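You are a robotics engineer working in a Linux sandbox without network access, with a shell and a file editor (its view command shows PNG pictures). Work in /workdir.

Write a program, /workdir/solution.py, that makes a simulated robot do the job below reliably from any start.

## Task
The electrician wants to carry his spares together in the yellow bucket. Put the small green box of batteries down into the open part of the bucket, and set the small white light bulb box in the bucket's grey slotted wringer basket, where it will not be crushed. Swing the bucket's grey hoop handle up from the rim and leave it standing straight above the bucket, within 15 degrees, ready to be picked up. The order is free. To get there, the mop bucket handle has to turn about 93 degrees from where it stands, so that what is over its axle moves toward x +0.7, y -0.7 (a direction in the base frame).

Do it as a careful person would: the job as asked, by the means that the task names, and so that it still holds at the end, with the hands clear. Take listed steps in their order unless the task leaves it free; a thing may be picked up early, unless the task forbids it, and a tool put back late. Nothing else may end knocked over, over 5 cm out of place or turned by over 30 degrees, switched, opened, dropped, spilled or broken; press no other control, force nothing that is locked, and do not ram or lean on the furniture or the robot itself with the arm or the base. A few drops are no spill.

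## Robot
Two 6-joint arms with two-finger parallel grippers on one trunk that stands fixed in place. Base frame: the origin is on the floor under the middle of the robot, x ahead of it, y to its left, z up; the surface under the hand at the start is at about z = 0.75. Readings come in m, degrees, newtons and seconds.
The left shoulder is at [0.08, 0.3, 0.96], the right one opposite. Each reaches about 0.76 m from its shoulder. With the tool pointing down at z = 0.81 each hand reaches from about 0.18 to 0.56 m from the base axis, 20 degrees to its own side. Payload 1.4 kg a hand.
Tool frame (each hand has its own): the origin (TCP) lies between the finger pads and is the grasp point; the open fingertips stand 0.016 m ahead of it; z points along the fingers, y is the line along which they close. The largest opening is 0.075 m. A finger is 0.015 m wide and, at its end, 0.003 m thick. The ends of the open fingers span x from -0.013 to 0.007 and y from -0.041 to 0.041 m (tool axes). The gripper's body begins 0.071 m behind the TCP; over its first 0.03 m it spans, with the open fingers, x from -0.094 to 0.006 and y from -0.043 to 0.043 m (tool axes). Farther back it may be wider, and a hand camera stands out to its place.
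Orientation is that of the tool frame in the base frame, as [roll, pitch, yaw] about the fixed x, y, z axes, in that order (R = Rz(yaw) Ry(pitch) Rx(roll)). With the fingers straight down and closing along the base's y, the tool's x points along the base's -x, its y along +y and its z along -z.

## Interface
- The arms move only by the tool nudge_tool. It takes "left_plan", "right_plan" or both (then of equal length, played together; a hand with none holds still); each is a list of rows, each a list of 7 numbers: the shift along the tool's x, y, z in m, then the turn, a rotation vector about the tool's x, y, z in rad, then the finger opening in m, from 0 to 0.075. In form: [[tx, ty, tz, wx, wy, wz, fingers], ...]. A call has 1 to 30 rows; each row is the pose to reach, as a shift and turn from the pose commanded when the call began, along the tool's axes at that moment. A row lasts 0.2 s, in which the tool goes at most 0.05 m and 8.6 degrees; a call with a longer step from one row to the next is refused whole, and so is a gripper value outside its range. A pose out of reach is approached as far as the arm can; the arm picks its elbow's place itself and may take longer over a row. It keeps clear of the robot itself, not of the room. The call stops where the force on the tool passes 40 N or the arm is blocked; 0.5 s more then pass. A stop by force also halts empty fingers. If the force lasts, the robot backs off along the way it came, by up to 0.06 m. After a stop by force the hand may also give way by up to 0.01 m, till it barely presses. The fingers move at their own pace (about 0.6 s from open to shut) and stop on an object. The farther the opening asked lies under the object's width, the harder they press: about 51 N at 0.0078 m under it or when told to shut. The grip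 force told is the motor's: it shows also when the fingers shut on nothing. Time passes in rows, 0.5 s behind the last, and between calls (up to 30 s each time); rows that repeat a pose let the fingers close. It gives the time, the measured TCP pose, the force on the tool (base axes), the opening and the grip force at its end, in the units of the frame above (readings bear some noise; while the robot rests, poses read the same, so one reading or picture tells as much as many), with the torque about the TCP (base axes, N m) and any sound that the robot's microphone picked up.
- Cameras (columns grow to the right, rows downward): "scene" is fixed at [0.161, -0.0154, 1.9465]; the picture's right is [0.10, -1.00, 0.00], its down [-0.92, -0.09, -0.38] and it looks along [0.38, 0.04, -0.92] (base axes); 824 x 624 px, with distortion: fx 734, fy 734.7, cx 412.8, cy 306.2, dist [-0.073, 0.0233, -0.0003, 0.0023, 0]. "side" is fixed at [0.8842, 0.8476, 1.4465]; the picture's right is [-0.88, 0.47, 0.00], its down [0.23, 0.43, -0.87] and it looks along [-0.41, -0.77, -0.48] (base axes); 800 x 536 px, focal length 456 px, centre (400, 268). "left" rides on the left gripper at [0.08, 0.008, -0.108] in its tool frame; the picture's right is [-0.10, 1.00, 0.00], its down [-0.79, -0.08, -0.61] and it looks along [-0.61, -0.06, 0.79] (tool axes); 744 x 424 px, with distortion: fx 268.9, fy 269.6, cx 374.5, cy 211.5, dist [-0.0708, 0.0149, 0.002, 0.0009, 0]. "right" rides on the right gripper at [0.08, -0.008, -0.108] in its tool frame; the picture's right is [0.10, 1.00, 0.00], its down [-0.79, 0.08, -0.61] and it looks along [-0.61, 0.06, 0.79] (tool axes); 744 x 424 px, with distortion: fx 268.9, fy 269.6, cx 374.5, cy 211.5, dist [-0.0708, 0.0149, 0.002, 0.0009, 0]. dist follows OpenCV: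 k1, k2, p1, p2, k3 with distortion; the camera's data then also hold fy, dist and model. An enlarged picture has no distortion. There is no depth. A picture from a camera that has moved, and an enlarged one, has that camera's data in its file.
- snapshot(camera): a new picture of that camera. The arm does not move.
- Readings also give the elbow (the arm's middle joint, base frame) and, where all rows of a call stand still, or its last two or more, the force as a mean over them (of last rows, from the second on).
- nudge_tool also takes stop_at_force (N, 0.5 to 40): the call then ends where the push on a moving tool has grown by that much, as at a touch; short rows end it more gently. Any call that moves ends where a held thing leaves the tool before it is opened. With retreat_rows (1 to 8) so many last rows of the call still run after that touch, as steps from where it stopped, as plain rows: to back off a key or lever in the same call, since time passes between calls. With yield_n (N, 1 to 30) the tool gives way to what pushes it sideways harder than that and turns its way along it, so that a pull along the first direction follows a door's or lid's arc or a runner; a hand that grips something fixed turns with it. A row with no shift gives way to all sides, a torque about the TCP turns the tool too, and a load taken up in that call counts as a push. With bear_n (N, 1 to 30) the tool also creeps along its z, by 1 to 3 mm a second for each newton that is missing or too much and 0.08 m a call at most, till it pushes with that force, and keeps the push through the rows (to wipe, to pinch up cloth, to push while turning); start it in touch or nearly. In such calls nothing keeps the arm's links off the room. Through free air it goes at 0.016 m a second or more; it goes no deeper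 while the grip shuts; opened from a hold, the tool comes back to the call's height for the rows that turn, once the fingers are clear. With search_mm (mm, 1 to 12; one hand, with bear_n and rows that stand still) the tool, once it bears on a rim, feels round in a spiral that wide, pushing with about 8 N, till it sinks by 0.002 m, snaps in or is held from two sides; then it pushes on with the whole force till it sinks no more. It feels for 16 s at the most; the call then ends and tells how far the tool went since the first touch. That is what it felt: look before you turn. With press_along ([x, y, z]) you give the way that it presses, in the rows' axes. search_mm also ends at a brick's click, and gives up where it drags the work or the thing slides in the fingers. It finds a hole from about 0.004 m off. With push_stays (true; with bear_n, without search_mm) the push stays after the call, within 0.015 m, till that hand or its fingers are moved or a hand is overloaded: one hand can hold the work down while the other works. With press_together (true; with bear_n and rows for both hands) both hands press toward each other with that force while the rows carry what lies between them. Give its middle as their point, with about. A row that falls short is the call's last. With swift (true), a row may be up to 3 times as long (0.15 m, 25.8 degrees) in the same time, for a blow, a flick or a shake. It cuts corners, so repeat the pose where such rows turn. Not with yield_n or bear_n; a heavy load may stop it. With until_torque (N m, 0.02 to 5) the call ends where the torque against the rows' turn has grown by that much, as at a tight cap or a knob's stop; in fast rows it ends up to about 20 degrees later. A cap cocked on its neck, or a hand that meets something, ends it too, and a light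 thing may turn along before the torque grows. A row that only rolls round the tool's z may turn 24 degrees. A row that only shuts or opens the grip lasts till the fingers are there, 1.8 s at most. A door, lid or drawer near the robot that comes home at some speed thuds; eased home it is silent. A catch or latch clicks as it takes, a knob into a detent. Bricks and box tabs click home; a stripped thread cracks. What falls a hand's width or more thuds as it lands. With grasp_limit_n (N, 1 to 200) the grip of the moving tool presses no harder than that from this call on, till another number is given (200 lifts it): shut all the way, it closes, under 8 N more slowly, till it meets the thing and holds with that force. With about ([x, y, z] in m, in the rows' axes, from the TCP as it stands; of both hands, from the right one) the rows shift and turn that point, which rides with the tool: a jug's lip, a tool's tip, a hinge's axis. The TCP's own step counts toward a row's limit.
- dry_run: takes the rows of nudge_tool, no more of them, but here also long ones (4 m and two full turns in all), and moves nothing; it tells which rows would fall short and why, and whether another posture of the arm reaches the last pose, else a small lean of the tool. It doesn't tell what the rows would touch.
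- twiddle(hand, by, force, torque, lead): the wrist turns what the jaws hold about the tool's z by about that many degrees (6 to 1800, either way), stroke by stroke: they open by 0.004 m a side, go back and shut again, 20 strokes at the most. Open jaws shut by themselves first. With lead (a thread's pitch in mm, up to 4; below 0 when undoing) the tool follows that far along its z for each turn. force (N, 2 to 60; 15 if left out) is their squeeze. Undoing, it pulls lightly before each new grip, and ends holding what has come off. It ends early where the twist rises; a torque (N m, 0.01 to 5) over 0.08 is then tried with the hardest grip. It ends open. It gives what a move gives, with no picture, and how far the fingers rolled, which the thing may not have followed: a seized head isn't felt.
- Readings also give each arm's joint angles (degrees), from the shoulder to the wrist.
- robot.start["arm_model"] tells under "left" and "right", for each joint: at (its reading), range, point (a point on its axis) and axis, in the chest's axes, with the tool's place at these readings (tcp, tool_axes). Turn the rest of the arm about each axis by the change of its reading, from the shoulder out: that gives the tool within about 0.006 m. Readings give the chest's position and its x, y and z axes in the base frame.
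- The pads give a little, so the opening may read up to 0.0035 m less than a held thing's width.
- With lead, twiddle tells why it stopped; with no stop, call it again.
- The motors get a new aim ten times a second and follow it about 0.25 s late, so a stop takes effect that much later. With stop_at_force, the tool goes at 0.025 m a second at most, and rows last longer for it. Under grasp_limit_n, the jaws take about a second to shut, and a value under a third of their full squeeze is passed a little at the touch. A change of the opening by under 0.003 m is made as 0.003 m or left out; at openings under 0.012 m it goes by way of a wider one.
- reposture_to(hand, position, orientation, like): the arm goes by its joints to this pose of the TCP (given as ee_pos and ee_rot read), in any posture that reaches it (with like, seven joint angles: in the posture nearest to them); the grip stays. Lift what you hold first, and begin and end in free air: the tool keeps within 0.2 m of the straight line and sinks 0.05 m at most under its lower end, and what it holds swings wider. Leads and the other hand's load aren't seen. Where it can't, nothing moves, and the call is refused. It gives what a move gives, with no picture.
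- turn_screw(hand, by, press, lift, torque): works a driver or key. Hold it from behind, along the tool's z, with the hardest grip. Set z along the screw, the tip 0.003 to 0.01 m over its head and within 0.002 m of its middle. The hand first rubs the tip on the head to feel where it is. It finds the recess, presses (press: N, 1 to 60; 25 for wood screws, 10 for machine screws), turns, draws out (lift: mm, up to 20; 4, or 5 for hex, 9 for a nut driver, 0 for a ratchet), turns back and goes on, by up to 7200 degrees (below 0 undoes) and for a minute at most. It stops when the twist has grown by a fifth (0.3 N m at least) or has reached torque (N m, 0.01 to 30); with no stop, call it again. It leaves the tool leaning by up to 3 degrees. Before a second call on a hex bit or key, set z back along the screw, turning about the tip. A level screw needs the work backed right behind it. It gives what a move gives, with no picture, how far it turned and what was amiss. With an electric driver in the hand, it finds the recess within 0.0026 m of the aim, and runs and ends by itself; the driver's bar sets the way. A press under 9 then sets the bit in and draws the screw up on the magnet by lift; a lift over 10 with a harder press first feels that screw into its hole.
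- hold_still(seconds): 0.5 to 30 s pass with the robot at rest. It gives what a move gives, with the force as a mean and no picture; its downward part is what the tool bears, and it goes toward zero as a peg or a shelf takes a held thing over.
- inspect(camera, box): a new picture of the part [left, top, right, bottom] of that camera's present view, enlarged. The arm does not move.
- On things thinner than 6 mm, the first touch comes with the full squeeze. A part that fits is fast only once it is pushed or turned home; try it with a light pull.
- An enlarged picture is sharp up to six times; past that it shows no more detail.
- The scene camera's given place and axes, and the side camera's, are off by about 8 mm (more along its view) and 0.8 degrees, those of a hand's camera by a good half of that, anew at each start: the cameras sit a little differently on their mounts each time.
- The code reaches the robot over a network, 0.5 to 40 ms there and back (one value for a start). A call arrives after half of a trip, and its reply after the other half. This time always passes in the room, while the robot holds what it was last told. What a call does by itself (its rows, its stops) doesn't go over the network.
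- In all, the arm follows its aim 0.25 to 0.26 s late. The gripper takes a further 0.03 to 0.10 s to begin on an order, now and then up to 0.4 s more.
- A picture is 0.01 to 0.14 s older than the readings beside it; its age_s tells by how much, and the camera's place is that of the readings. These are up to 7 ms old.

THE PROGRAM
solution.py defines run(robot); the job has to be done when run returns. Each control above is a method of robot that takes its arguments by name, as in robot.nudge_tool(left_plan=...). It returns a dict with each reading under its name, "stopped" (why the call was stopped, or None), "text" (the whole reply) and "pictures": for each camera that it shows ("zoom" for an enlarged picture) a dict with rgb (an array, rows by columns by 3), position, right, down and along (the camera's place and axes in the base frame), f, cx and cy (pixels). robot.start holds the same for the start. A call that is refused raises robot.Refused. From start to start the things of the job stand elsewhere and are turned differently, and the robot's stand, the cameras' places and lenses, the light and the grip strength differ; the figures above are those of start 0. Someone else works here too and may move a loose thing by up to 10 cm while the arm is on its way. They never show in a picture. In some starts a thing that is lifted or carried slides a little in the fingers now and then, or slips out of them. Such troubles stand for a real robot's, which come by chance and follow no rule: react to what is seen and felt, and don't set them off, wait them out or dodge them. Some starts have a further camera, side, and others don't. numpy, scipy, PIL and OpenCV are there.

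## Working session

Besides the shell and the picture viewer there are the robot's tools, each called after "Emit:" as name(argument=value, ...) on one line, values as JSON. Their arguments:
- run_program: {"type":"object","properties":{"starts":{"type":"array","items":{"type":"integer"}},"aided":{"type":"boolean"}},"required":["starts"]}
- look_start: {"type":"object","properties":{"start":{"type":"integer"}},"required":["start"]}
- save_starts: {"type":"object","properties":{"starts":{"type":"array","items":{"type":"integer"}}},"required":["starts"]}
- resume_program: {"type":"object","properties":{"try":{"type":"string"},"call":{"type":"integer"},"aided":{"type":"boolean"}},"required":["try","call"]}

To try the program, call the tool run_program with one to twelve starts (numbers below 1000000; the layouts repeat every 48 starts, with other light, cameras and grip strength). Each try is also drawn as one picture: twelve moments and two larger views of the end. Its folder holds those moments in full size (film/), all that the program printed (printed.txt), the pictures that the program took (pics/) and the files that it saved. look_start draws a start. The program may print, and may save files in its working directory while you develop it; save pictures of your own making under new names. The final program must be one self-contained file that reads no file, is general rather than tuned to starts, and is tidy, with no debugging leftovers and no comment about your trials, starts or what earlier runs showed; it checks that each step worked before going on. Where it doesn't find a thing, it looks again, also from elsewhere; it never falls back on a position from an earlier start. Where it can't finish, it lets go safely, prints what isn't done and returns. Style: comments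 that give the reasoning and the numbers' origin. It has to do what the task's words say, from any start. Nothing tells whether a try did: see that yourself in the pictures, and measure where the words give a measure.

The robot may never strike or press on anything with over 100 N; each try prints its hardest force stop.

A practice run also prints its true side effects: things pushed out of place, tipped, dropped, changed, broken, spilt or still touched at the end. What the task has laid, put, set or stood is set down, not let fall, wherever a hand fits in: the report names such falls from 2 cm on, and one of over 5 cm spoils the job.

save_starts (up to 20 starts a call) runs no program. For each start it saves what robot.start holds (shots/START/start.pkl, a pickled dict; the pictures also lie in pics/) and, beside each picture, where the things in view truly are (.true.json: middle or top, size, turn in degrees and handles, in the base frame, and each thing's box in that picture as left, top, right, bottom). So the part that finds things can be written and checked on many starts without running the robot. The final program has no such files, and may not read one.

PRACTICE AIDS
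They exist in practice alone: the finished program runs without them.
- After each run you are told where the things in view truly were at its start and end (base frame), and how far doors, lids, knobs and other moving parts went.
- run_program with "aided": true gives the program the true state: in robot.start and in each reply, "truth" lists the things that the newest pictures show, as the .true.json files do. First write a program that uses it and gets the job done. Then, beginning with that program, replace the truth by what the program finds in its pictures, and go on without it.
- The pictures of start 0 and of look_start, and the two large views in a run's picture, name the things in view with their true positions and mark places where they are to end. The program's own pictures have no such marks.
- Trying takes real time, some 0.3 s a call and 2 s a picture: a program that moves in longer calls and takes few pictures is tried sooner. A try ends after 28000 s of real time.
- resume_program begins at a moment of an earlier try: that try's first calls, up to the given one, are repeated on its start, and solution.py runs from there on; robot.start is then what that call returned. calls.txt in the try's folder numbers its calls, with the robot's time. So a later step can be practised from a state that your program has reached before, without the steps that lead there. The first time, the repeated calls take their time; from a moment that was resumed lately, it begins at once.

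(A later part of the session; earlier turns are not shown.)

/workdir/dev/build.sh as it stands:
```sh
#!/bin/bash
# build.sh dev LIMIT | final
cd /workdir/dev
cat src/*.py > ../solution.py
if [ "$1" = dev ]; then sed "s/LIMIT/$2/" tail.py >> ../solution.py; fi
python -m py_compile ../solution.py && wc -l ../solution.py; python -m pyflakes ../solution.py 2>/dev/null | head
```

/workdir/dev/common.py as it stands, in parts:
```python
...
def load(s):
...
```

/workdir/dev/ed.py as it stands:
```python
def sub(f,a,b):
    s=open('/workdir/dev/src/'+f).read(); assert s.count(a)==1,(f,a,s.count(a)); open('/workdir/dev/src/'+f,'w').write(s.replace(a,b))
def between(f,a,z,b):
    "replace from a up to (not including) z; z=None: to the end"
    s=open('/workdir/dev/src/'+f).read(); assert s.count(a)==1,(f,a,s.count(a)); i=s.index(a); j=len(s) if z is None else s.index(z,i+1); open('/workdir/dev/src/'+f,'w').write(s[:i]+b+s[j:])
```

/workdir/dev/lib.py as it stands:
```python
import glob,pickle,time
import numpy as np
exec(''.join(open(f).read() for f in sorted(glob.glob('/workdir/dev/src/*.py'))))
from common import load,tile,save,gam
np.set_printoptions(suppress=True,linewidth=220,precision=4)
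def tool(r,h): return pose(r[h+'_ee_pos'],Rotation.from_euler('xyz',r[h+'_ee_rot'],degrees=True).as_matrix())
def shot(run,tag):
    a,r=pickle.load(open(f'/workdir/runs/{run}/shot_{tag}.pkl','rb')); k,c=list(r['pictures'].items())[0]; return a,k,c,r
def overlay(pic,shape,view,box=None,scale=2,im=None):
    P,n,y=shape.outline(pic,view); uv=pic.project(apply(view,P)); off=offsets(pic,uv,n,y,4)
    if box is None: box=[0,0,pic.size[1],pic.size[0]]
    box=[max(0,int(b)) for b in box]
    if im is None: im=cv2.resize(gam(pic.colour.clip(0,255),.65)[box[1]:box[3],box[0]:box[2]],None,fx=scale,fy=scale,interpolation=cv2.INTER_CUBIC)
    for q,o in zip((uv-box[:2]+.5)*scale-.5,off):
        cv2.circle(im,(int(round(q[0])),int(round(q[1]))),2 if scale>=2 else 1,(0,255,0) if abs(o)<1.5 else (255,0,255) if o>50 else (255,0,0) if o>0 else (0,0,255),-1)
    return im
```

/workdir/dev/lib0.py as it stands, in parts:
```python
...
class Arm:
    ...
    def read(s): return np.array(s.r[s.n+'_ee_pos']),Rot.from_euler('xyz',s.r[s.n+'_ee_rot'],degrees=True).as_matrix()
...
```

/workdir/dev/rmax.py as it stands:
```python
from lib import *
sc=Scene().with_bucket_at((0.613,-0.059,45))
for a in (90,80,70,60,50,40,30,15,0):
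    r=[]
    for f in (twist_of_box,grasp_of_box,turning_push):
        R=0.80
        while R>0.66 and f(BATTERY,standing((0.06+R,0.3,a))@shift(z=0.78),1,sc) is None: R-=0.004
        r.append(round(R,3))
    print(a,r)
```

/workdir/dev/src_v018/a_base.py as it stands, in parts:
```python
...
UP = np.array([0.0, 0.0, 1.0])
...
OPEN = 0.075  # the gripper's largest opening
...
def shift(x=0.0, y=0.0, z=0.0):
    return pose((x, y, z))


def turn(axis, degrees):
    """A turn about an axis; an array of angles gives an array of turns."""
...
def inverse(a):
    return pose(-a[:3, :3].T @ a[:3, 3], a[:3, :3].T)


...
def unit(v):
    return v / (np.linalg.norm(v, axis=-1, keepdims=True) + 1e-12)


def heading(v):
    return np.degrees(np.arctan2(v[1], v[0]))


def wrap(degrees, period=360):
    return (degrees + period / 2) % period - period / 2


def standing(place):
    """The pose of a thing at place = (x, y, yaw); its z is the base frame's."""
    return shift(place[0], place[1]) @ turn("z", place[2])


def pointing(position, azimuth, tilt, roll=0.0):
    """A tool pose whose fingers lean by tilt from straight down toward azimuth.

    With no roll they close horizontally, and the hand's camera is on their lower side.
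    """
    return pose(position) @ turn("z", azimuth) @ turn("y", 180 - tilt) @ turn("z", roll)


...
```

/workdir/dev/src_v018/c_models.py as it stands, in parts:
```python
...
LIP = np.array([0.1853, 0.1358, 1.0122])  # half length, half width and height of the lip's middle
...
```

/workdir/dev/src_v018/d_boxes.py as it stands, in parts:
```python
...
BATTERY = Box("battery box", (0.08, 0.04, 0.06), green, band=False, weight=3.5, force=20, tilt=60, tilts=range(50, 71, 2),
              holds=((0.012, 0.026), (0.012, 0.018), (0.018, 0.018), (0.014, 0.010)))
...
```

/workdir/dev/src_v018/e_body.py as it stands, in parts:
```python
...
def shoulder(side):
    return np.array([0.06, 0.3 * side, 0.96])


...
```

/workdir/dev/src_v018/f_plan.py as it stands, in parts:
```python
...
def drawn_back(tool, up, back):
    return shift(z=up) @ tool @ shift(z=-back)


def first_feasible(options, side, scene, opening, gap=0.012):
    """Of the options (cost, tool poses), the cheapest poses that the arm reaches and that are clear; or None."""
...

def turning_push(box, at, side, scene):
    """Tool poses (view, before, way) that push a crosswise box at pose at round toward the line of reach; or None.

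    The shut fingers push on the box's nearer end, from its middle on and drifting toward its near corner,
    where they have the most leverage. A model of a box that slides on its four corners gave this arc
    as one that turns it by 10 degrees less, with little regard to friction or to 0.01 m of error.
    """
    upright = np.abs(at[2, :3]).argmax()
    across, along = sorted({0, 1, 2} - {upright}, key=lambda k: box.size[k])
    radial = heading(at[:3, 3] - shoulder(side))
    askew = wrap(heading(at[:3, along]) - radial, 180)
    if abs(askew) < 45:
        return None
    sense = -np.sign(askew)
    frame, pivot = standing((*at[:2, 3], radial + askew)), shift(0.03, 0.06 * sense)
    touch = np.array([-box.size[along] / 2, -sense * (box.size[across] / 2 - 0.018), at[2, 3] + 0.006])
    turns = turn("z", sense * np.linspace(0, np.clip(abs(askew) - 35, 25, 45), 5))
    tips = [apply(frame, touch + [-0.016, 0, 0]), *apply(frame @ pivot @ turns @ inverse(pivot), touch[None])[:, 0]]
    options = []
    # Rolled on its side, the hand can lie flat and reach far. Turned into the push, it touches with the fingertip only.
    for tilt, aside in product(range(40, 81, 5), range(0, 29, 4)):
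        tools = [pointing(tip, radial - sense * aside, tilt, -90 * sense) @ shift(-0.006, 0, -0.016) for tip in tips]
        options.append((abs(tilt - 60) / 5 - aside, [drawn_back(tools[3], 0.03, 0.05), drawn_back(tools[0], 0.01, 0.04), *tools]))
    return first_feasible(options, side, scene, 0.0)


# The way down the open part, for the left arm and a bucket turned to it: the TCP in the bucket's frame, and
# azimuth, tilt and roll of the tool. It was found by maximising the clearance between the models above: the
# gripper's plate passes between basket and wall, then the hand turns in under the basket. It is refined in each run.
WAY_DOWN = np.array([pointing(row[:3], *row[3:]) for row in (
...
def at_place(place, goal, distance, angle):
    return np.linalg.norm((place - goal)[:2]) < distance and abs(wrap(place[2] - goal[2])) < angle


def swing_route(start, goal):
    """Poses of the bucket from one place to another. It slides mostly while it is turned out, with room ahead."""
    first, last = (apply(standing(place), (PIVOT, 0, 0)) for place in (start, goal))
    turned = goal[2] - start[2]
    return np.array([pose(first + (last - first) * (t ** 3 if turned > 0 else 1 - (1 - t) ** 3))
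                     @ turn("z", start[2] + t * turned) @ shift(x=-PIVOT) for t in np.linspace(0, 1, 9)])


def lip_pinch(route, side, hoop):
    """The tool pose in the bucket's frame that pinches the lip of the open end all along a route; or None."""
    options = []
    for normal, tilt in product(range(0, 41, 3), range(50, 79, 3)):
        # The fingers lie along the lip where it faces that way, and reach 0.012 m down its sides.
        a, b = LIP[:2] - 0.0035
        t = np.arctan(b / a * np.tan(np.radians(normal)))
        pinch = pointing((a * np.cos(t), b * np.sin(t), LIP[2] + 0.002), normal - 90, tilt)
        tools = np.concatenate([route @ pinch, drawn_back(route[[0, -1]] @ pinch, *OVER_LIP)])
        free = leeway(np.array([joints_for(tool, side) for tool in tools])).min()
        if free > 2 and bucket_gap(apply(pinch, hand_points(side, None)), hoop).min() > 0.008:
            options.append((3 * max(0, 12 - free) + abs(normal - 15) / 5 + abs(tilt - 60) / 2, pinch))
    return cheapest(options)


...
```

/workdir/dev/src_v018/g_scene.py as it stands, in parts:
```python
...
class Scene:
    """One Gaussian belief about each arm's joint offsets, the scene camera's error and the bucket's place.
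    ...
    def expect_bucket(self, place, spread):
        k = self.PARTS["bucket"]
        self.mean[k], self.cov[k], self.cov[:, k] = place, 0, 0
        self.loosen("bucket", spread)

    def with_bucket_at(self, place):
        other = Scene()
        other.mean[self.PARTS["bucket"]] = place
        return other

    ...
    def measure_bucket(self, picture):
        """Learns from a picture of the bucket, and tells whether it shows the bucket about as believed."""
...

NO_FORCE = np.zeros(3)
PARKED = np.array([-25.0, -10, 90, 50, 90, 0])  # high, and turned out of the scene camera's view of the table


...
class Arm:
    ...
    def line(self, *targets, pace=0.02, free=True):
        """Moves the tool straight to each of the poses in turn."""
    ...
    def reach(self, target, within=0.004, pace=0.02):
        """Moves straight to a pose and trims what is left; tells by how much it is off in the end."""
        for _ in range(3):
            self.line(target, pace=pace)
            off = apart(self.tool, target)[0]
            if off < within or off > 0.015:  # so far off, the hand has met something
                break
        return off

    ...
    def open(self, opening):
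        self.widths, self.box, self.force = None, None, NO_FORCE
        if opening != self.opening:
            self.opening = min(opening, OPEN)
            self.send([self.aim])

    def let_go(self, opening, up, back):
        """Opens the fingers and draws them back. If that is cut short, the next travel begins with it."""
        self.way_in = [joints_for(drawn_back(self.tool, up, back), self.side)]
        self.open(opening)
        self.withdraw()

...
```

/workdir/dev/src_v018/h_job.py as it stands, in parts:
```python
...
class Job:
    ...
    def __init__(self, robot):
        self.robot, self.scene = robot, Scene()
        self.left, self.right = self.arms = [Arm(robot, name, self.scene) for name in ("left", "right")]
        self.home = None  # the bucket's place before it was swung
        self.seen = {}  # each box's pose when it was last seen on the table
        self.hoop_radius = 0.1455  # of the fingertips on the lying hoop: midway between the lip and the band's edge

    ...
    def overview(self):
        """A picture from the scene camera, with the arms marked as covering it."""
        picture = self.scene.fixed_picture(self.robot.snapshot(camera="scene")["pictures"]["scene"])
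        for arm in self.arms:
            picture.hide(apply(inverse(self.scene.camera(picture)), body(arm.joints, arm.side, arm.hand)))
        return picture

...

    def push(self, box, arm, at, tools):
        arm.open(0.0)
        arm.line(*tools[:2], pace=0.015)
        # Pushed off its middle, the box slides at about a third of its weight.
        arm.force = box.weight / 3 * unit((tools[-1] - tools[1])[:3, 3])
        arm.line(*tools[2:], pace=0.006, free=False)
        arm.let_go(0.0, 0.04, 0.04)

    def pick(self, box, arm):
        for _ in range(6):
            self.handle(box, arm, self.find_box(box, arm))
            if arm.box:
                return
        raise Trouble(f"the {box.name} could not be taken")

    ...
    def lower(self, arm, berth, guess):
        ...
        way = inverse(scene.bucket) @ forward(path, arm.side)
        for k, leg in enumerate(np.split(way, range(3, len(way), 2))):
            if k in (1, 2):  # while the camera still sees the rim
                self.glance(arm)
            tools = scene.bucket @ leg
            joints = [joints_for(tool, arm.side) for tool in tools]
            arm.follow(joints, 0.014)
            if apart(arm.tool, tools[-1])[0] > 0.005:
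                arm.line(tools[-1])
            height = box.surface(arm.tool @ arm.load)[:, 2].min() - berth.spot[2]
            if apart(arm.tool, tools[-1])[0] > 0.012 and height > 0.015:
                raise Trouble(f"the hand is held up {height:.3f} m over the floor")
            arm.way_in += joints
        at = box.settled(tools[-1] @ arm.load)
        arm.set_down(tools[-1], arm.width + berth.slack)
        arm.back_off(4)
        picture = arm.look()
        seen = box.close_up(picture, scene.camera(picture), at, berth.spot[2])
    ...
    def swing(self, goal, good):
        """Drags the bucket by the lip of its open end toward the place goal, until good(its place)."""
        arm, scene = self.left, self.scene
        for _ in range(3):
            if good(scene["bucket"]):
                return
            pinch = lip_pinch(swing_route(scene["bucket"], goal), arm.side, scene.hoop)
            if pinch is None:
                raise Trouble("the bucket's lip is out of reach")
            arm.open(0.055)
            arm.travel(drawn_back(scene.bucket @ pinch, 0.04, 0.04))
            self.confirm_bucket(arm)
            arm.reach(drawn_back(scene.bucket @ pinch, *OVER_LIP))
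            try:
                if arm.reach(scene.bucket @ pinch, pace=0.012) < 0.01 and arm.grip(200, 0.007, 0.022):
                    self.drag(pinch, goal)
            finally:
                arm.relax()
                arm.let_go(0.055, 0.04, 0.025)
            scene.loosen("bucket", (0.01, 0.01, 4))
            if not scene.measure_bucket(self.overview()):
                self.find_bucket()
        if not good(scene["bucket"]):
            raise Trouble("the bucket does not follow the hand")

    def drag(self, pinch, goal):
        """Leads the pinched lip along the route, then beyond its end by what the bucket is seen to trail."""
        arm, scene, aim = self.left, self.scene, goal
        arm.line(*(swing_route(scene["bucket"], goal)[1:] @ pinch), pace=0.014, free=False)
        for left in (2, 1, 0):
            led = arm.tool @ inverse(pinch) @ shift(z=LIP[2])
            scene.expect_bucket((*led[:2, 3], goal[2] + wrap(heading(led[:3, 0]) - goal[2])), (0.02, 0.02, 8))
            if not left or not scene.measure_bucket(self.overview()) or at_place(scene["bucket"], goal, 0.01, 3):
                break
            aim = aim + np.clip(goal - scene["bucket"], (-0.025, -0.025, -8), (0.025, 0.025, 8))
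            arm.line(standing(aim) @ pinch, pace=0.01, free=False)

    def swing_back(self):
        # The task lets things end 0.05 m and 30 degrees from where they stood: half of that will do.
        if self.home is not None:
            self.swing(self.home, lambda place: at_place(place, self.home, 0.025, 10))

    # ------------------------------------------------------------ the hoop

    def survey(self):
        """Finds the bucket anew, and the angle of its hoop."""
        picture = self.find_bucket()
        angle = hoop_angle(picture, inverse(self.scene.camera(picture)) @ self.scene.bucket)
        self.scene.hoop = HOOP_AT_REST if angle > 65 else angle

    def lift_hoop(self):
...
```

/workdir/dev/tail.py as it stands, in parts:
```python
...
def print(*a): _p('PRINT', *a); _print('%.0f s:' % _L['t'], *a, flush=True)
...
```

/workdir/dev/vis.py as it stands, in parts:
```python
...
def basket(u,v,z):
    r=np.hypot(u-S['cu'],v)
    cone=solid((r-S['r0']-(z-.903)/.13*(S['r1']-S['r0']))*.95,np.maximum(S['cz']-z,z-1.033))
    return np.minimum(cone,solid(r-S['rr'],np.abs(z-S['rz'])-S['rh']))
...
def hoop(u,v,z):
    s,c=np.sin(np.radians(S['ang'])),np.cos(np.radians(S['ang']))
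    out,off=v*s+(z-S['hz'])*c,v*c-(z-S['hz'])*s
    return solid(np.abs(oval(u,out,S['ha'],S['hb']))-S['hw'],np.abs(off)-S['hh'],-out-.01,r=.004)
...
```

```bash
cd /workdir/dev; cat ed.py; cat > e19.py <<'EOF'
from ed import *
# ---- docstring
s=open('src/a_base.py').read()
if not s.startswith('"""'):
    open('src/a_base.py','w').write('''"""Puts the electrician's two boxes into the mop bucket and stands its hoop upright.

The right arm stands the bulb box in the basket. The gripper fits down the open part only one way round,
so the left arm swings the bucket by its lip, lowers the battery box to its floor, and swings it back.
Then it raises the hoop. Things are found by fitting their known shapes to the edges in the pictures; the
same fits calibrate the cameras and the arms. Each step is checked, and begun again if it has not worked.
"""
'''+s)
# ---- push
between('src/f_plan.py','def turning_push(box, at, side, scene):','# The way down the open part','''def turning_push(box, at, side, scene):
    """Tool poses (before, beside, way) that push a crosswise box at pose at round toward the line of reach; or None.

    One open finger reaches 0.012 m round the near corner of the box's nearer end, and pushes on that end with
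    its pad, which grips where its back would slip. The arc is that of a box which slides on its four corners.
    """
    upright = np.abs(at[2, :3]).argmax()
    across, along = sorted({0, 1, 2} - {upright}, key=lambda k: box.size[k])
    radial = heading(at[:3, 3] - shoulder(side))
    askew = wrap(heading(at[:3, along]) - radial, 180)
    if abs(askew) < 45:
        return None
    sense = -np.sign(askew)
    frame, pivot = standing((*at[:2, 3], radial + askew)), shift(0.037, 0.065 * sense)
    touch = shift(-box.size[along] / 2, -sense * (box.size[across] / 2 - 0.012), at[2, 3] + box.size[upright] / 2)
    angles = sense * np.linspace(0, np.clip(abs(askew) - 40, 25, 40), 5)
    tips = np.array([frame @ touch @ shift(x=-0.014), *(frame @ pivot @ turn("z", angles) @ inverse(pivot) @ touch)])
    options = []
    # The hand is skew to the box's length, at most so far that the other finger stays clear of its side.
    # It pushes as low as its camera can go over the table, and turns with the box as far as the arm lets it.
    for depth, tilt, skew, share in product((0.022, 0.016, 0.01), range(54, 71, 2), range(40, 71, 5), (1, 0.5, 0)):
        tools = [pointing(tip[:3, 3] - depth * UP, radial + askew + sense * skew + share * angle, tilt)
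                 @ shift(0.008, -sense * OPEN / 2, -0.016) for tip, angle in zip(tips, [0, *angles])]
        options.append((abs(skew - 60) / 5 + 2 * (1 - share) + abs(tilt - 60) / 8 - 200 * depth,
                        [drawn_back(tools[0], 0.015, 0.06), *tools]))
    return first_feasible(options, side, scene, OPEN)


''')
between('src/h_job.py','    def push(self, box, arm, at, tools):','    def pick(self','''    def push(self, box, arm, at, tools):
        if arm.reach(tools[0], within=0.003, pace=0.012) < 0.012:
            # Pushed off its middle, the box slides at about a third of its weight.
            arm.force = arm.force + box.weight / 3 * unit((tools[-1] - tools[1])[:3, 3])
            arm.line(*tools[1:], pace=0.006, free=False)
        arm.let_go(OPEN, 0.03, 0.04)

''')
# ---- trims
sub('src/g_scene.py','''        for _ in range(3):
            self.line(target, pace=pace)
''','''        for speed in (pace, CREEP, CREEP):
            self.line(target, pace=speed)
''')
sub('src/g_scene.py','''NO_FORCE = np.zeros(3)
''','''NO_FORCE = np.zeros(3)
CREEP = 0.002  # m a row for trimming a pose: a short quick move would set the shoulder swinging
''')
sub('src/h_job.py','                arm.line(tools[-1])\n','                arm.line(tools[-1], pace=CREEP)\n')
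# ---- pinch
sub('src/f_plan.py','def lip_pinch(route, side, hoop):','def lip_pinch(route, side, hoop, height):')
sub('src/f_plan.py','''that pinches the lip of the open end all along a route; or None.''','''that pinches the lip of the open end at a height, all along a route; or None.''')
sub('src/f_plan.py','''        # The fingers lie along the lip where it faces that way, and reach 0.012 m down its sides.''','''        # The fingers lie along the lip where it faces that way.''')
sub('src/f_plan.py','LIP[2] + 0.002), normal - 90, tilt)','height), normal - 90, tilt)')
sub('src/h_job.py','''        self.hoop_radius = 0.1455''','''        self.pinch_height = LIP[2] + 0.006  # of the TCP: the fingertips cover the lip, and stay 0.006 m over the lying hoop
        self.hoop_radius = 0.1455''')
sub('src/h_job.py','arm.side, scene.hoop)\n            if pinch is None','arm.side, scene.hoop, self.pinch_height)\n            if pinch is None')
sub('src/h_job.py','''                    self.drag(pinch, goal)
            finally:''','''                    self.drag(pinch, goal)
                elif not arm.opening:  # the fingers have shut on nothing, or on the hoop as well
                    self.pinch_height += 0.004 * np.sign(arm.width - 0.015)
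            finally:''')
# ---- drag
between('src/h_job.py','    def drag(self, pinch, goal):','    # ------------------------------------------------------------ the hoop','''    def drag(self, pinch, goal):
        """Leads the pinched lip along the route leg by leg, and ahead of it by what the bucket is seen to trail."""
        arm, scene = self.left, self.scene
        route, hold, ahead = swing_route(scene["bucket"], goal), pinch, np.zeros(3)
        most = np.array([0.025, 0.025, 8])  # the soft arm and pads give by up to twice as much under the bucket's drag
        for leg in (route[1:4], route[4:6], route[6:8], route[8:], route[8:], route[8:]):
            arm.line(*(leg @ standing(ahead) @ pinch), pace=0.014, free=False)
            led = place_of(arm.tool @ inverse(hold) @ shift(z=LIP[2]))
            scene.expect_bucket((*led[:2], goal[2] + wrap(led[2] - goal[2])), (0.02, 0.02, 8))
            if scene.measure_bucket(self.overview()):
                if at_place(scene["bucket"], goal, 0.01, 3):
                    break
                hold, trail = inverse(scene.bucket) @ arm.tool, place_of(inverse(scene.bucket) @ leg[-1])
                ahead = np.clip(ahead + np.clip(trail, -most, most), -2 * most, 2 * most)

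    def swing_back(self):
        """Turns the bucket back, and stops a finger's width nearer to the robot so as not to shove what lies behind it."""
        if self.home is not None:
            goal = self.home - np.r_[0.014 * unit(self.home[:2]), 0]
            # The task lets things end 0.05 m and 30 degrees from where they stood.
            self.swing(goal, lambda place: at_place(place, self.home, 0.03, 10))

''')
sub('src/a_base.py','''def pointing(position''','''def place_of(a):
    return np.r_[a[:2, 3], heading(a[:3, 0])]


def pointing(position''')
EOF
python e19.py && ./build.sh dev 4500; export OMP_NUM_THREADS=1; (time python rmax.py) 2>&1 | tail -14; cat dry.py | head -60
```

```text
def sub(f,a,b):
    s=open('/workdir/dev/src/'+f).read(); assert s.count(a)==1,(f,a,s.count(a)); open('/workdir/dev/src/'+f,'w').write(s.replace(a,b))
def between(f,a,z,b):
    "replace from a up to (not including) z; z=None: to the end"
    s=open('/workdir/dev/src/'+f).read(); assert s.count(a)==1,(f,a,s.count(a)); i=s.index(a); j=len(s) if z is None else s.index(z,i+1); open('/workdir/dev/src/'+f,'w').write(s[:i]+b+s[j:])
90 [0.68, 0.66, 0.76]
80 [0.708, 0.66, 0.768]
70 [0.728, 0.66, 0.776]
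60 [0.744, 0.68, 0.784]
50 [0.752, 0.708, 0.788]
40 [0.76, 0.728, 0.66]
30 [0.76, 0.744, 0.66]
15 [0.764, 0.752, 0.66]
0 [0.768, 0.752, 0.66]

real	1m40.274s
user	1m39.909s
sys	0m0.103s
# offline check of the job's logic against an ideal robot with ideal perception
import sys,faulthandler,lib
from lib import *
class Refused(Exception): pass
class R:
    Refused=Refused
    def __init__(s,k,move=None):
        s.start,tr=load(k); s.st={a:b for a,b in s.start.items() if a not in('pictures','arm_model')}; s.st.update(stopped=None,text=''); s.rows=s.calls=s.pics=0
        s.B=np.r_[tr['mop bucket']['centre'][:2],45.]; s.B0=s.B.copy(); s.hoop=93; s.cmd={h:tool(s.st,h) for h in('left','right')}
        s.box={b:pose(tr[b.name]['centre'])@turn('z',tr[b.name]['yaw']) for b in (BATTERY,BULB)}; s.held={'left':None,'right':None}; s.notes={}; s.tag=''
        F=standing(s.B); s.obst={n:(apply(F,(u,v,0))[:2],r,z) for n,u,v,r,z in (('flask',-.204,-.107,.042,.978),('cup',.55,.13,.036,.845),('bottle',.55,-.1,.035,.96),('mug',-.303,-.364,.06,.842))}
        rng=np.random.default_rng(k); s.f=(Arm.FRICTION+Arm.LOAD_FRICTION*.42)*rng.uniform(.9,1.3,6); s.q={h:joints_for(s.cmd[h],sg) for h,sg in(('left',1),('right',-1))}
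    def note(s,k,v):
        k=s.tag+':'+k; s.notes[k]=min(s.notes.get(k,9),v)
    def nudge_tool(s,grasp_limit_n=None,**kw):
        s.calls+=1
        for h,sg in(('left',1),('right',-1)):
            if h+'_plan' not in kw: continue
            rows=kw[h+'_plan']; assert 1<=len(rows)<=30; T0=last=s.cmd[h]
            for r in rows:
                T=T0@nudged(np.array(r[:6])); d,a=apart(T,last); last=T; s.rows+=1; assert d<.0501 and a<8.61,(d,a); assert 0<=r[6]<=.075
                q=joints_for(T,sg); assert apart(forward(q,sg),T)[0]<1e-4
                C=T; H=s.held[h]; pl=forward(np.vstack([q,q+np.degrees(1e-4)*np.eye(6)]),sg)[:,2,3]; q=q-Arm.SOFTNESS*(pl[1:]-pl[0])/1e-4*(.2+(H[0].weight if H and H[0] in s.box and s.box[H[0]][2,3]>.778 and H[0].surface(s.box[H[0]])[:,2].min()>.7545 else 0)); q=s.q[h]=np.clip(s.q[h],q-s.f,q+s.f); T=forward(q,sg)
                if leeway(q)<2: s.note('leeway',leeway(q)/1e3)
                w=r[6]; H=s.held[h]
                if w>0: s.held[h]=H=None
                elif H is None and grasp_limit_n:
                    for b,at in s.box.items():
                        if apart(at,T)[0]<.05: H=(b,squared_up(at,T),b.size[1])
                    loc=apply(inverse(standing(s.B)),T[:3,3])
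                    if H is None: H=('lip',inverse(T)@standing(s.B),.014) if grasp_limit_n>100 else ('hoop',None,.008)
                    s.held[h]=H
                if H:
                    w=H[2]
                    if H[0]=='lip': F=T@H[1]@shift(z=1.01); s.B=np.r_[F[:2,3],heading(F[:3,0])]
                    elif H[0]=='hoop':
                        loc=apply(inverse(standing(s.B))@T,(0,0,.008)); s.hoop=np.degrees(np.arctan2(loc[1],loc[2]-.996))
                    else: s.box[H[0]]=T@H[1]
                if s.tag=='raise_hoop' and not H and abs(w-FORK)<1e-6:
                    loc=apply(inverse(standing(s.B))@T,(0,w/2,.016)); s.hoop=min(s.hoop+5*(s.hoop>50),np.degrees(np.arctan2(loc[1],loc[2]-.996))-1.4)
                if own_gap(body(q,sg,hand_points(sg,w)),sg).min()<.008: s.note('self',own_gap(body(q,sg,hand_points(sg,w)),sg).min())
                pts=[hand_points(sg,None if s.tag in('swing','raise_hoop') else w)]+([H[0].surface(H[1])] if H and H[0] in s.box else [])
                P=body(q,sg,np.vstack(pts)); g=bucket_gap(apply(inverse(standing(s.B)),P),s.hoop).min()
                if g<.01: s.note('bucket',g)
                for n,(c,rad,z) in s.obst.items():
                    g=beyond_corner(np.linalg.norm(P[:,:2]-c,axis=1)-rad,P[:,2]-z).min()
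                    if g<.02: s.note(n,g)
                g=body(q,sg,hand_points(sg,w))[:,2].min()-.75
                if g<.004: s.note('table',g)
                for b,at in s.box.items():
                    if not(H and H[0] is b) and s.tag not in('handle','lower','put_back'):
                        g=(np.abs(apply(inverse(at),P))-b.size/2).max(1).min()
                        if g<.012: s.note(b.name,g)
            s.cmd[h]=C; s.st=dict(s.st); s.st[h+'_ee_pos']=list(T[:3,3]); s.st[h+'_ee_rot']=list(Rotation.from_matrix(T[:3,:3]).as_euler('xyz',degrees=True)); s.st[h+'_grip_width']=w
        return s.st
class P:
    fixed=True
    def camera(s,x): return np.eye(4)
    def hide(s,p): pass
def cnt(*a): r.pics+=1; return P()Traceback (most recent call last):
  File "/workdir/dev/e19.py", line 14, in <module>
    between('src/f_plan.py','def turning_push(box, at, side, scene):','# The way down the open part','''def turning_push(box, at, side, scene):
    ~~~~~~~^^^^^^^^^^^^^^^^^^^^^^^^^^^^^^^^^^^^^^^^^^^^^^^^^^^^^^^^^^^^^^^^^^^^^^^^^^^^^^^^^^^^^^^^^^^^^^^^^^^^^^^^^^^^^^^^^^^^^^^^^^^^^^^^^^^^
        """Tool poses (before, beside, way) that push a crosswise box at pose at round toward the line of reach; or None.
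        ^^^^^^^^^^^^^^^^^^^^^^^^^^^^^^^^^^^^^^^^^^^^^^^^^^^^^^^^^^^^^^^^^^^^^^^^^^^^^^^^^^^^^^^^^^^^^^^^^^^^^^^^^^^^^^^^^
    ...<25 lines>...
    
    
    ''')
    ^^^^
  File "/workdir/dev/ed.py", line 5, in between
    s=open('/workdir/dev/src/'+f).read(); assert s.count(a)==1,(f,a,s.count(a)); i=s.index(a); j=len(s) if z is None else s.index(z,i+1); open('/workdir/dev/src/'+f,'w').write(s[:i]+b+s[j:])
      ~~~~^^^^^^^^^^^^^^^^^^^^^^^
FileNotFoundError: [Errno 2] No such file or directory: '/workdir/dev/src/src/f_plan.py'
```

```bash
cd /workdir/dev; sed -i "s#sub('src/#sub('#; s#between('src/#between('#" e19.py; python e19.py && ./build.sh dev 4500; export OMP_NUM_THREADS=1; cat > rmax2.py <<'EOF'
from lib import *
sc=Scene().with_bucket_at((0.613,-0.059,45))
for a in (89,-89,80,70,60,50):
    r=[]
    for R in (0.70,0.72,0.74,0.75,0.76,0.77,0.78):
        t0=time.time(); at=standing((0.06+R,0.3,a))@shift(z=0.78); t=turning_push(BATTERY,at,1,sc)
        r.append('-' if t is None else 'R%.2f t%.0f s%.0f/%.0f z%.3f'%(R,np.degrees(np.arccos(-t[1][2,2])),wrap(heading(t[1][:3,2])-a),wrap(heading(t[-1][:3,2])-heading(t[1][:3,2])),t[1][2,3]))
    print(a,r,'%.1fs'%(time.time()-t0))
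for k in (7,10,11,20,28,36):
    st,tr=load(k); c=np.array(tr['battery box']['centre']); rad=heading(c-shoulder(1))
    print('%d:%.3f/%.0f'%(k,np.linalg.norm((c-shoulder(1))[:2]),wrap(tr['battery box']['yaw']-rad,180)),end='  ')
EOF
python rmax2.py
```

```text
1859 ../solution.py
89 ['R0.70 t60 s-60/-40 z0.789', 'R0.72 t60 s-60/-40 z0.789', 'R0.74 t60 s-65/-40 z0.789', 'R0.75 t64 s-65/-40 z0.800', '-', '-', '-'] 0.3s
-89 ['R0.70 t60 s60/40 z0.789', 'R0.72 t60 s60/40 z0.789', 'R0.74 t60 s65/40 z0.789', 'R0.75 t64 s65/40 z0.800', '-', '-', '-'] 0.3s
80 ['R0.70 t60 s-60/-40 z0.789', 'R0.72 t60 s-60/-40 z0.789', 'R0.74 t60 s-55/-40 z0.789', 'R0.75 t60 s-60/-20 z0.789', 'R0.76 t64 s-60/-20 z0.800', '-', '-'] 0.3s
70 ['R0.70 t60 s-60/-30 z0.789', 'R0.72 t60 s-60/-30 z0.789', 'R0.74 t60 s-55/-30 z0.789', 'R0.75 t60 s-60/-15 z0.789', 'R0.76 t60 s-60/-15 z0.789', 'R0.77 t64 s-60/-15 z0.800', '-'] 0.3s
60 ['R0.70 t60 s-60/-25 z0.789', 'R0.72 t60 s-60/-25 z0.789', 'R0.74 t60 s-60/-12 z0.789', 'R0.75 t60 s-55/-12 z0.789', 'R0.76 t60 s-60/0 z0.789', 'R0.77 t62 s-55/0 z0.794', '-'] 0.3s
50 ['R0.70 t60 s-55/-25 z0.789', 'R0.72 t60 s-60/-12 z0.789', 'R0.74 t60 s-60/0 z0.789', 'R0.75 t60 s-55/0 z0.789', 'R0.76 t60 s-50/0 z0.789', 'R0.77 t62 s-45/0 z0.794', '-'] 0.3s
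7:0.733/69  10:0.738/-88  11:0.735/77  20:0.715/-81  28:0.724/74  36:0.735/67  
```

```bash
cd /workdir/dev; export OMP_NUM_THREADS=1; sed -n 60,100p dry.py; (timeout 200 python dry.py "[22,41]" > d1.txt 2>&1 &) ; timeout 200 python dry.py "[18,33]"; sleep 3; cat d1.txt
```

```text
def cnt(*a): r.pics+=1; return P()
lib.calibrated_mount=lambda p,s:told_mount(s); lib.Picture=lambda *a,**k:P(); Arm.look=cnt; Job.overview=cnt
lib.bucket_guess=lambda p,c:r.B.copy(); lib.hoop_angle=lambda p,v:r.hoop
def mb(s,p): s.mean[18:]=r.B; return True
Scene.measure_bucket=mb; Scene.hide_bucket=lambda s,p:p
Box.candidates=lambda s,*a:[(.8,r.box[s])]; Box.close_up=lambda s,*a:r.box[s]; Job.enlarged=lambda s,b,p,at:[(.8,r.box[b])]
_push=Job.push
def pu(s,box,arm,at,tools):
    _push(s,box,arm,at,tools)
    at=r.box[BATTERY]; radial=heading(at[:3,3]-shoulder(1)); ask=wrap(heading(at[:3,0])-radial,180); se=-np.sign(ask); F=standing((*at[:2,3],radial+ask)); Pv=shift(.03,.08*se)
    r.box[BATTERY]=F@Pv@turn('z',se*(np.clip(abs(ask)-35,25,45)-10))@inverse(Pv)@shift(z=.78); r.log.append('push %.0f aside %.0f'%(ask,wrap(heading(tools[1][:3,2])-radial)))
Job.push=pu
_twist=Job.twist
def tw(s,*a): r.log.append('twist'); _twist(s,*a)
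Job.twist=tw
_d=lib.descent
def de(*a):
    p,c=_d(*a); A=a[0]; at=A.box.settled(inverse(A.scene.bucket)@forward(p[-1],A.side)@A.load); r.log.append('clr %.0f uv %.0f %.0f lean %.0f'%(c*1e3,*at[:2,3]*1e3,np.degrees(np.arccos(np.abs((forward(p[-1],A.side)@A.load)[2,:3]).max())))+(' ld %.0f %.0f'%(tuple(.04-np.abs(inverse(A.load)[[0,2],3])-[0,.01]) and tuple(1e3*(np.array([.04,.03])-np.abs(inverse(A.load)[[0,2],3])))) if A.side==1 else '')); return p,c
lib.descent=de
def tagged(n):
    f=getattr(Job,n)
    def g(*a,**k):
        old,r.tag=r.tag,n
        if n in('put_back','swing'): r.log.append(n)
        try: return f(*a,**k)
        finally: r.tag=old
    setattr(Job,n,g)
for n in 'calibrate find_bucket find_box handle put_back lower swing raise_hoop park'.split(): tagged(n)
def one(k,prep=None):
    global r
    faulthandler.dump_traceback_later(100,exit=True); r=R(k); r.log=[]
    if prep: prep(r)
    lib.print=lambda *a:r.log.append(' '.join(a)[:90] if not a[0].startswith('Done') else 'OK'); run(r)
    print(k,r.log,'t %.0f'%(r.rows*.2+r.calls*.5),'calls',r.calls,'pics',r.pics,{k:round(v*1e3) for k,v in r.notes.items()},flush=True); faulthandler.cancel_dump_traceback_later()
if __name__=='__main__':
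    for k in eval(sys.argv[1]): one(k)
18 ['clr 21 uv -67 1 lean 2', 'swing', 'clr 8 uv 56 26 lean 20 ld 13 27', 'swing', 'OK'] t 191 calls 80 pics 36 {'lower:bucket': 7}
33 ['clr 21 uv -67 1 lean 2', 'twist', 'swing', 'clr 8 uv 56 25 lean 19 ld 11 29', 'swing', 'OK'] t 202 calls 87 pics 38 {'handle:table': -5, 'lower:bucket': 7}
22 ['clr 21 uv -67 0 lean 4', 'swing', 'clr 8 uv 59 29 lean 18 ld 12 29', 'swing', 'OK'] t 185 calls 78 pics 36 {'lower:bucket': 3}
41 ['clr 21 uv -67 0 lean 4', 'swing', 'clr 7 uv 59 35 lean 17 ld 12 26', 'swing', 'OK'] t 184 calls 78 pics 36 {'lower:bucket': 4}
```

```bash
cd /workdir/dev; cat inhand.py; grep -h "in_hand" ../runs/018_start*/trace.txt | cut -c1-200 | head -50
```

```text
from lib import *
import pickle,glob,json,sys
from PIL import Image
def load_pic(run,e,cam,k):
    f=sorted(glob.glob(f'{run}/pics/*_{cam}.png'))[k]
    d=dict(e['pics'][cam]); d['rgb']=np.array(Image.open(f).convert('RGB')); return d
def each(run,cam):
    L=pickle.load(open(run+'/log.pkl','rb')); files=sorted(glob.glob(f'{run}/pics/*_{cam}.png')); es=[e for e in L if cam in e['pics']]
    files=files[len(files)-len(es):]
    for e,f in zip(es,files):
        d=dict(e['pics'][cam]); d['rgb']=np.array(Image.open(f).convert('RGB')); yield e,d
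if __name__=='__main__':
    tiles=[]
    for s in (55,76,58,81,86,82):
        for e,d in each(f'../runs/018_start{s}','left'):
            a=e['arms']['left']
            if a['box']:
                P=Picture(d); v=inverse(a['mount'])@a['load']; im=d['rgb'][...,::-1].copy(); im=cv2.resize(im,None,fx=2,fy=2)
                pts,n,_=BATTERY.outline(P,v)
                for u in P.project(apply(v,pts)): cv2.circle(im,(int(2*u[0]),int(2*u[1])),2,(0,0,255),-1)
                t=im[200:800,440:1040].copy(); cv2.putText(t,str(s),(5,25),0,0.8,(0,255,255),2); tiles.append(cv2.resize(t,(420,420))); break
    cv2.imwrite('/tmp/ih.png',np.vstack([np.hstack(tiles[:3]),np.hstack(tiles[3:])]))
  54.4 #27     in_hand step [-0.0012 -0.0004  0.0002 -0.0091 -0.0005 -0.0156] like 0.54 true ([0.566, -0.032, 1.102], 30.0, 17)
  60.3 #30     in_hand step [-0.      0.0002 -0.     -0.0082  0.0025 -0.0111] like 0.64 true ([0.577, -0.03, 1.062], 29.0, 14)
  63.3 #32     in_hand step [-0.0003  0.0002  0.0003 -0.0102  0.0029 -0.0128] like 0.58 true ([0.568, -0.033, 1.012], 30.0, 6)
 170.8 #87     in_hand step [-0. -0.  0.  0.  0.  0.] like 0.43 true ([0.555, 0.141, 1.136], -3.0, 39)
 176.2 #90     in_hand step [-0. -0.  0.  0.  0.  0.] like 0.40 true ([0.548, 0.136, 1.071], -1.0, 44)
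 180.2 #93     in_hand step [-0. -0.  0.  0.  0.  0.] like 0.44 true ([0.539, 0.116, 1.02], -3.0, 51)
  54.6 #27     in_hand step [ 0.0053 -0.      0.0052 -0.0015  0.0221 -0.0061] like 0.63 true ([0.566, -0.034, 1.091], 28.0, 16)
  61.0 #30     in_hand step [ 0.0031  0.0002  0.003  -0.0024  0.0236 -0.0063] like 0.67 true ([0.578, -0.029, 1.067], 28.0, 14)
  65.6 #33     in_hand step [ 0.     -0.     -0.0001 -0.002  -0.0008 -0.0008] like 0.66 true ([0.57, -0.033, 1.009], 28.0, 6)
 189.7 #92     in_hand step [-0.  0.  0.  0.  0.  0.] like 0.41 true ([0.547, 0.142, 1.122], 176.0, 43)
 194.4 #94     in_hand step [-0.  0.  0.  0.  0.  0.] like 0.34 true ([0.534, 0.148, 1.07], 178.0, 48)
 197.1 #96     in_hand step [-0.0002 -0.0002 -0.0055  0.0005  0.0322  0.    ] like 0.59 true ([0.525, 0.129, 1.021], 177.0, 55)
  59.4 #27     in_hand step [ 0.0019 -0.0001  0.0033 -0.0006  0.0472 -0.0062] like 0.68 true ([0.537, -0.066, 1.105], 26.0, 10)
  65.0 #30     in_hand step [-0.0001  0.      0.0001 -0.0014  0.001  -0.0027] like 0.65 true ([0.542, -0.063, 1.071], 26.0, 6)
  69.7 #33     in_hand step [ 0.0003  0.     -0.0004 -0.0025 -0.0063 -0.001 ] like 0.73 true ([0.536, -0.066, 1.013], 26.0, 1)
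 197.8 #91     in_hand step [ 0. -0. -0.  0.  0.  0.] like 0.42 true ([0.528, 0.098, 1.131], -8.0, 41)
 204.7 #94     in_hand step [ 0. -0. -0.  0.  0.  0.] like 0.36 true ([0.519, 0.095, 1.07], -7.0, 47)
 207.5 #96     in_hand step [ 0. -0. -0.  0.  0.  0.] like 0.37 true ([0.508, 0.079, 1.017], -8.0, 53)
  53.3 #27     in_hand step [ 0.0034 -0.0002  0.0065 -0.0041  0.0309 -0.0032] like 0.63 true ([0.571, -0.106, 1.102], 22.0, 13)
  59.0 #30     in_hand step [-0. -0. -0.  0.  0.  0.] like 0.64 true ([0.581, -0.099, 1.073], 22.0, 11)
  62.2 #32     in_hand step [-0. -0. -0.  0.  0.  0.] like 0.71 true ([0.571, -0.104, 1.008], 22.0, 2)
  53.7 #27     in_hand step [-0.0012 -0.0005  0.0019 -0.004   0.0036 -0.0075] like 0.56 true ([0.603, -0.072, 1.09], 26.0, 17)
  59.7 #30     in_hand step [ 0.0002  0.0003 -0.0003 -0.012   0.0011 -0.0118] like 0.58 true ([0.614, -0.065, 1.075], 27.0, 17)
  62.8 #32     in_hand step [0. 0. 0. 0. 0. 0.] like 0.61 true ([0.606, -0.069, 1.013], 27.0, 8)
 136.2 #69     in_hand step [-0. -0.  0.  0.  0.  0.] like 0.43 true ([0.575, 0.151, 1.13], -3.0, 40)
 142.3 #72     in_hand step [-0. -0.  0.  0.  0.  0.] like 0.37 true ([0.567, 0.144, 1.068], -2.0, 45)
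 145.0 #74     in_hand step [-0. -0.  0.  0.  0.  0.] like 0.38 true ([0.562, 0.126, 1.01], -3.0, 51)
 166.2 #83     in_hand step [-0. -0.  0.  0.  0.  0.] like 0.43 true ([0.575, 0.149, 1.126], -3.0, 41)
 170.0 #85     in_hand step [-0. -0.  0.  0.  0.  0.] like 0.39 true ([0.567, 0.142, 1.063], -1.0, 45)
 172.7 #87     in_hand step [-0. -0.  0.  0.  0.  0.] like 0.38 true ([0.562, 0.124, 1.011], -3.0, 51)
  67.7 #27     in_hand step [-0.001  -0.0001 -0.002   0.0145  0.0098 -0.0018] like 0.59 true ([0.498, -0.101, 1.11], 21.0, 6)
  72.9 #29     in_hand step [-0.      0.0005  0.0001  0.0099  0.0019 -0.0024] like 0.68 true ([0.521, -0.09, 1.06], 22.0, 7)
  75.9 #31     in_hand step [ 0. -0.  0.  0.  0.  0.] like 0.68 true ([0.507, -0.098, 1.009], 23.0, 1)
 164.9 #80     in_hand step [-0.  0. -0.  0.  0.  0.] like 0.42 true ([0.52, 0.067, 1.13], -11.0, 38)
 171.8 #83     in_hand step [-0.  0. -0.  0.  0.  0.] like 0.36 true ([0.513, 0.067, 1.068], -9.0, 42)
 174.5 #85     in_hand step [-0.  0. -0.  0.  0.  0.] like 0.37 true ([0.504, 0.052, 1.016], -9.0, 49)
  63.1 #27     in_hand step [-0.0003 -0.      0.0003  0.0047  0.0089 -0.003 ] like 0.61 true ([0.503, -0.106, 1.104], 25.0, 4)
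  68.5 #29     in_hand step [ 0. -0.  0.  0.  0.  0.] like 0.64 true ([0.524, -0.092, 1.063], 26.0, 7)
  72.8 #32     in_hand step [ 0.0003  0.0001 -0.0005 -0.0024 -0.0067 -0.0033] like 0.68 true ([0.508, -0.099, 1.012], 26.0, 0)
 224.1 #116    in_hand step [ 0.  0. -0.  0.  0.  0.] like 0.35 true ([0.509, 0.057, 1.131], -15.0, 40)
 229.9 #119    in_hand step [ 0.  0. -0.  0.  0.  0.] like 0.31 true ([0.499, 0.051, 1.075], -13.0, 45)
 234.2 #122    in_hand step [ 0.  0. -0.  0.  0.  0.] like 0.33 true ([0.49, 0.036, 1.017], -13.0, 51)
  79.4 #39     in_hand step [ 0.003  -0.0003  0.0023 -0.0001  0.0184 -0.0013] like 0.64 true ([0.537, -0.069, 1.103], 26.0, 11)
  85.3 #42     in_hand step [ 0.  0. -0.  0.  0.  0.] like 0.63 true ([0.545, -0.062, 1.074], 26.0, 8)
  89.8 #45     in_hand step [ 0.  0. -0.  0.  0.  0.] like 0.67 true ([0.538, -0.067, 1.014], 26.0, 1)
 194.8 #98     in_hand step [ 0.  0. -0.  0.  0.  0.] like 0.45 true ([0.534, 0.103, 1.126], 176.0, 39)
 201.5 #101    in_hand step [ 0.  0. -0.  0.  0.  0.] like 0.38 true ([0.523, 0.098, 1.07], 177.0, 44)
 206.1 #104    in_hand step [ 0.  0. -0.  0.  0.  0.] like 0.44 true ([0.511, 0.08, 1.026], 172.0, 54)
  56.0 #27     in_hand step [-0.0031 -0.0004  0.0003 -0.0122  0.0084 -0.0066] like 0.54 true ([0.589, -0.071, 1.107], 24.0, 20)
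  62.2 #30     in_hand step [-0.001  -0.0002  0.0011 -0.0055  0.0002 -0.0011] like 0.56 true ([0.608, -0.065, 1.06], 25.0, 18)
```

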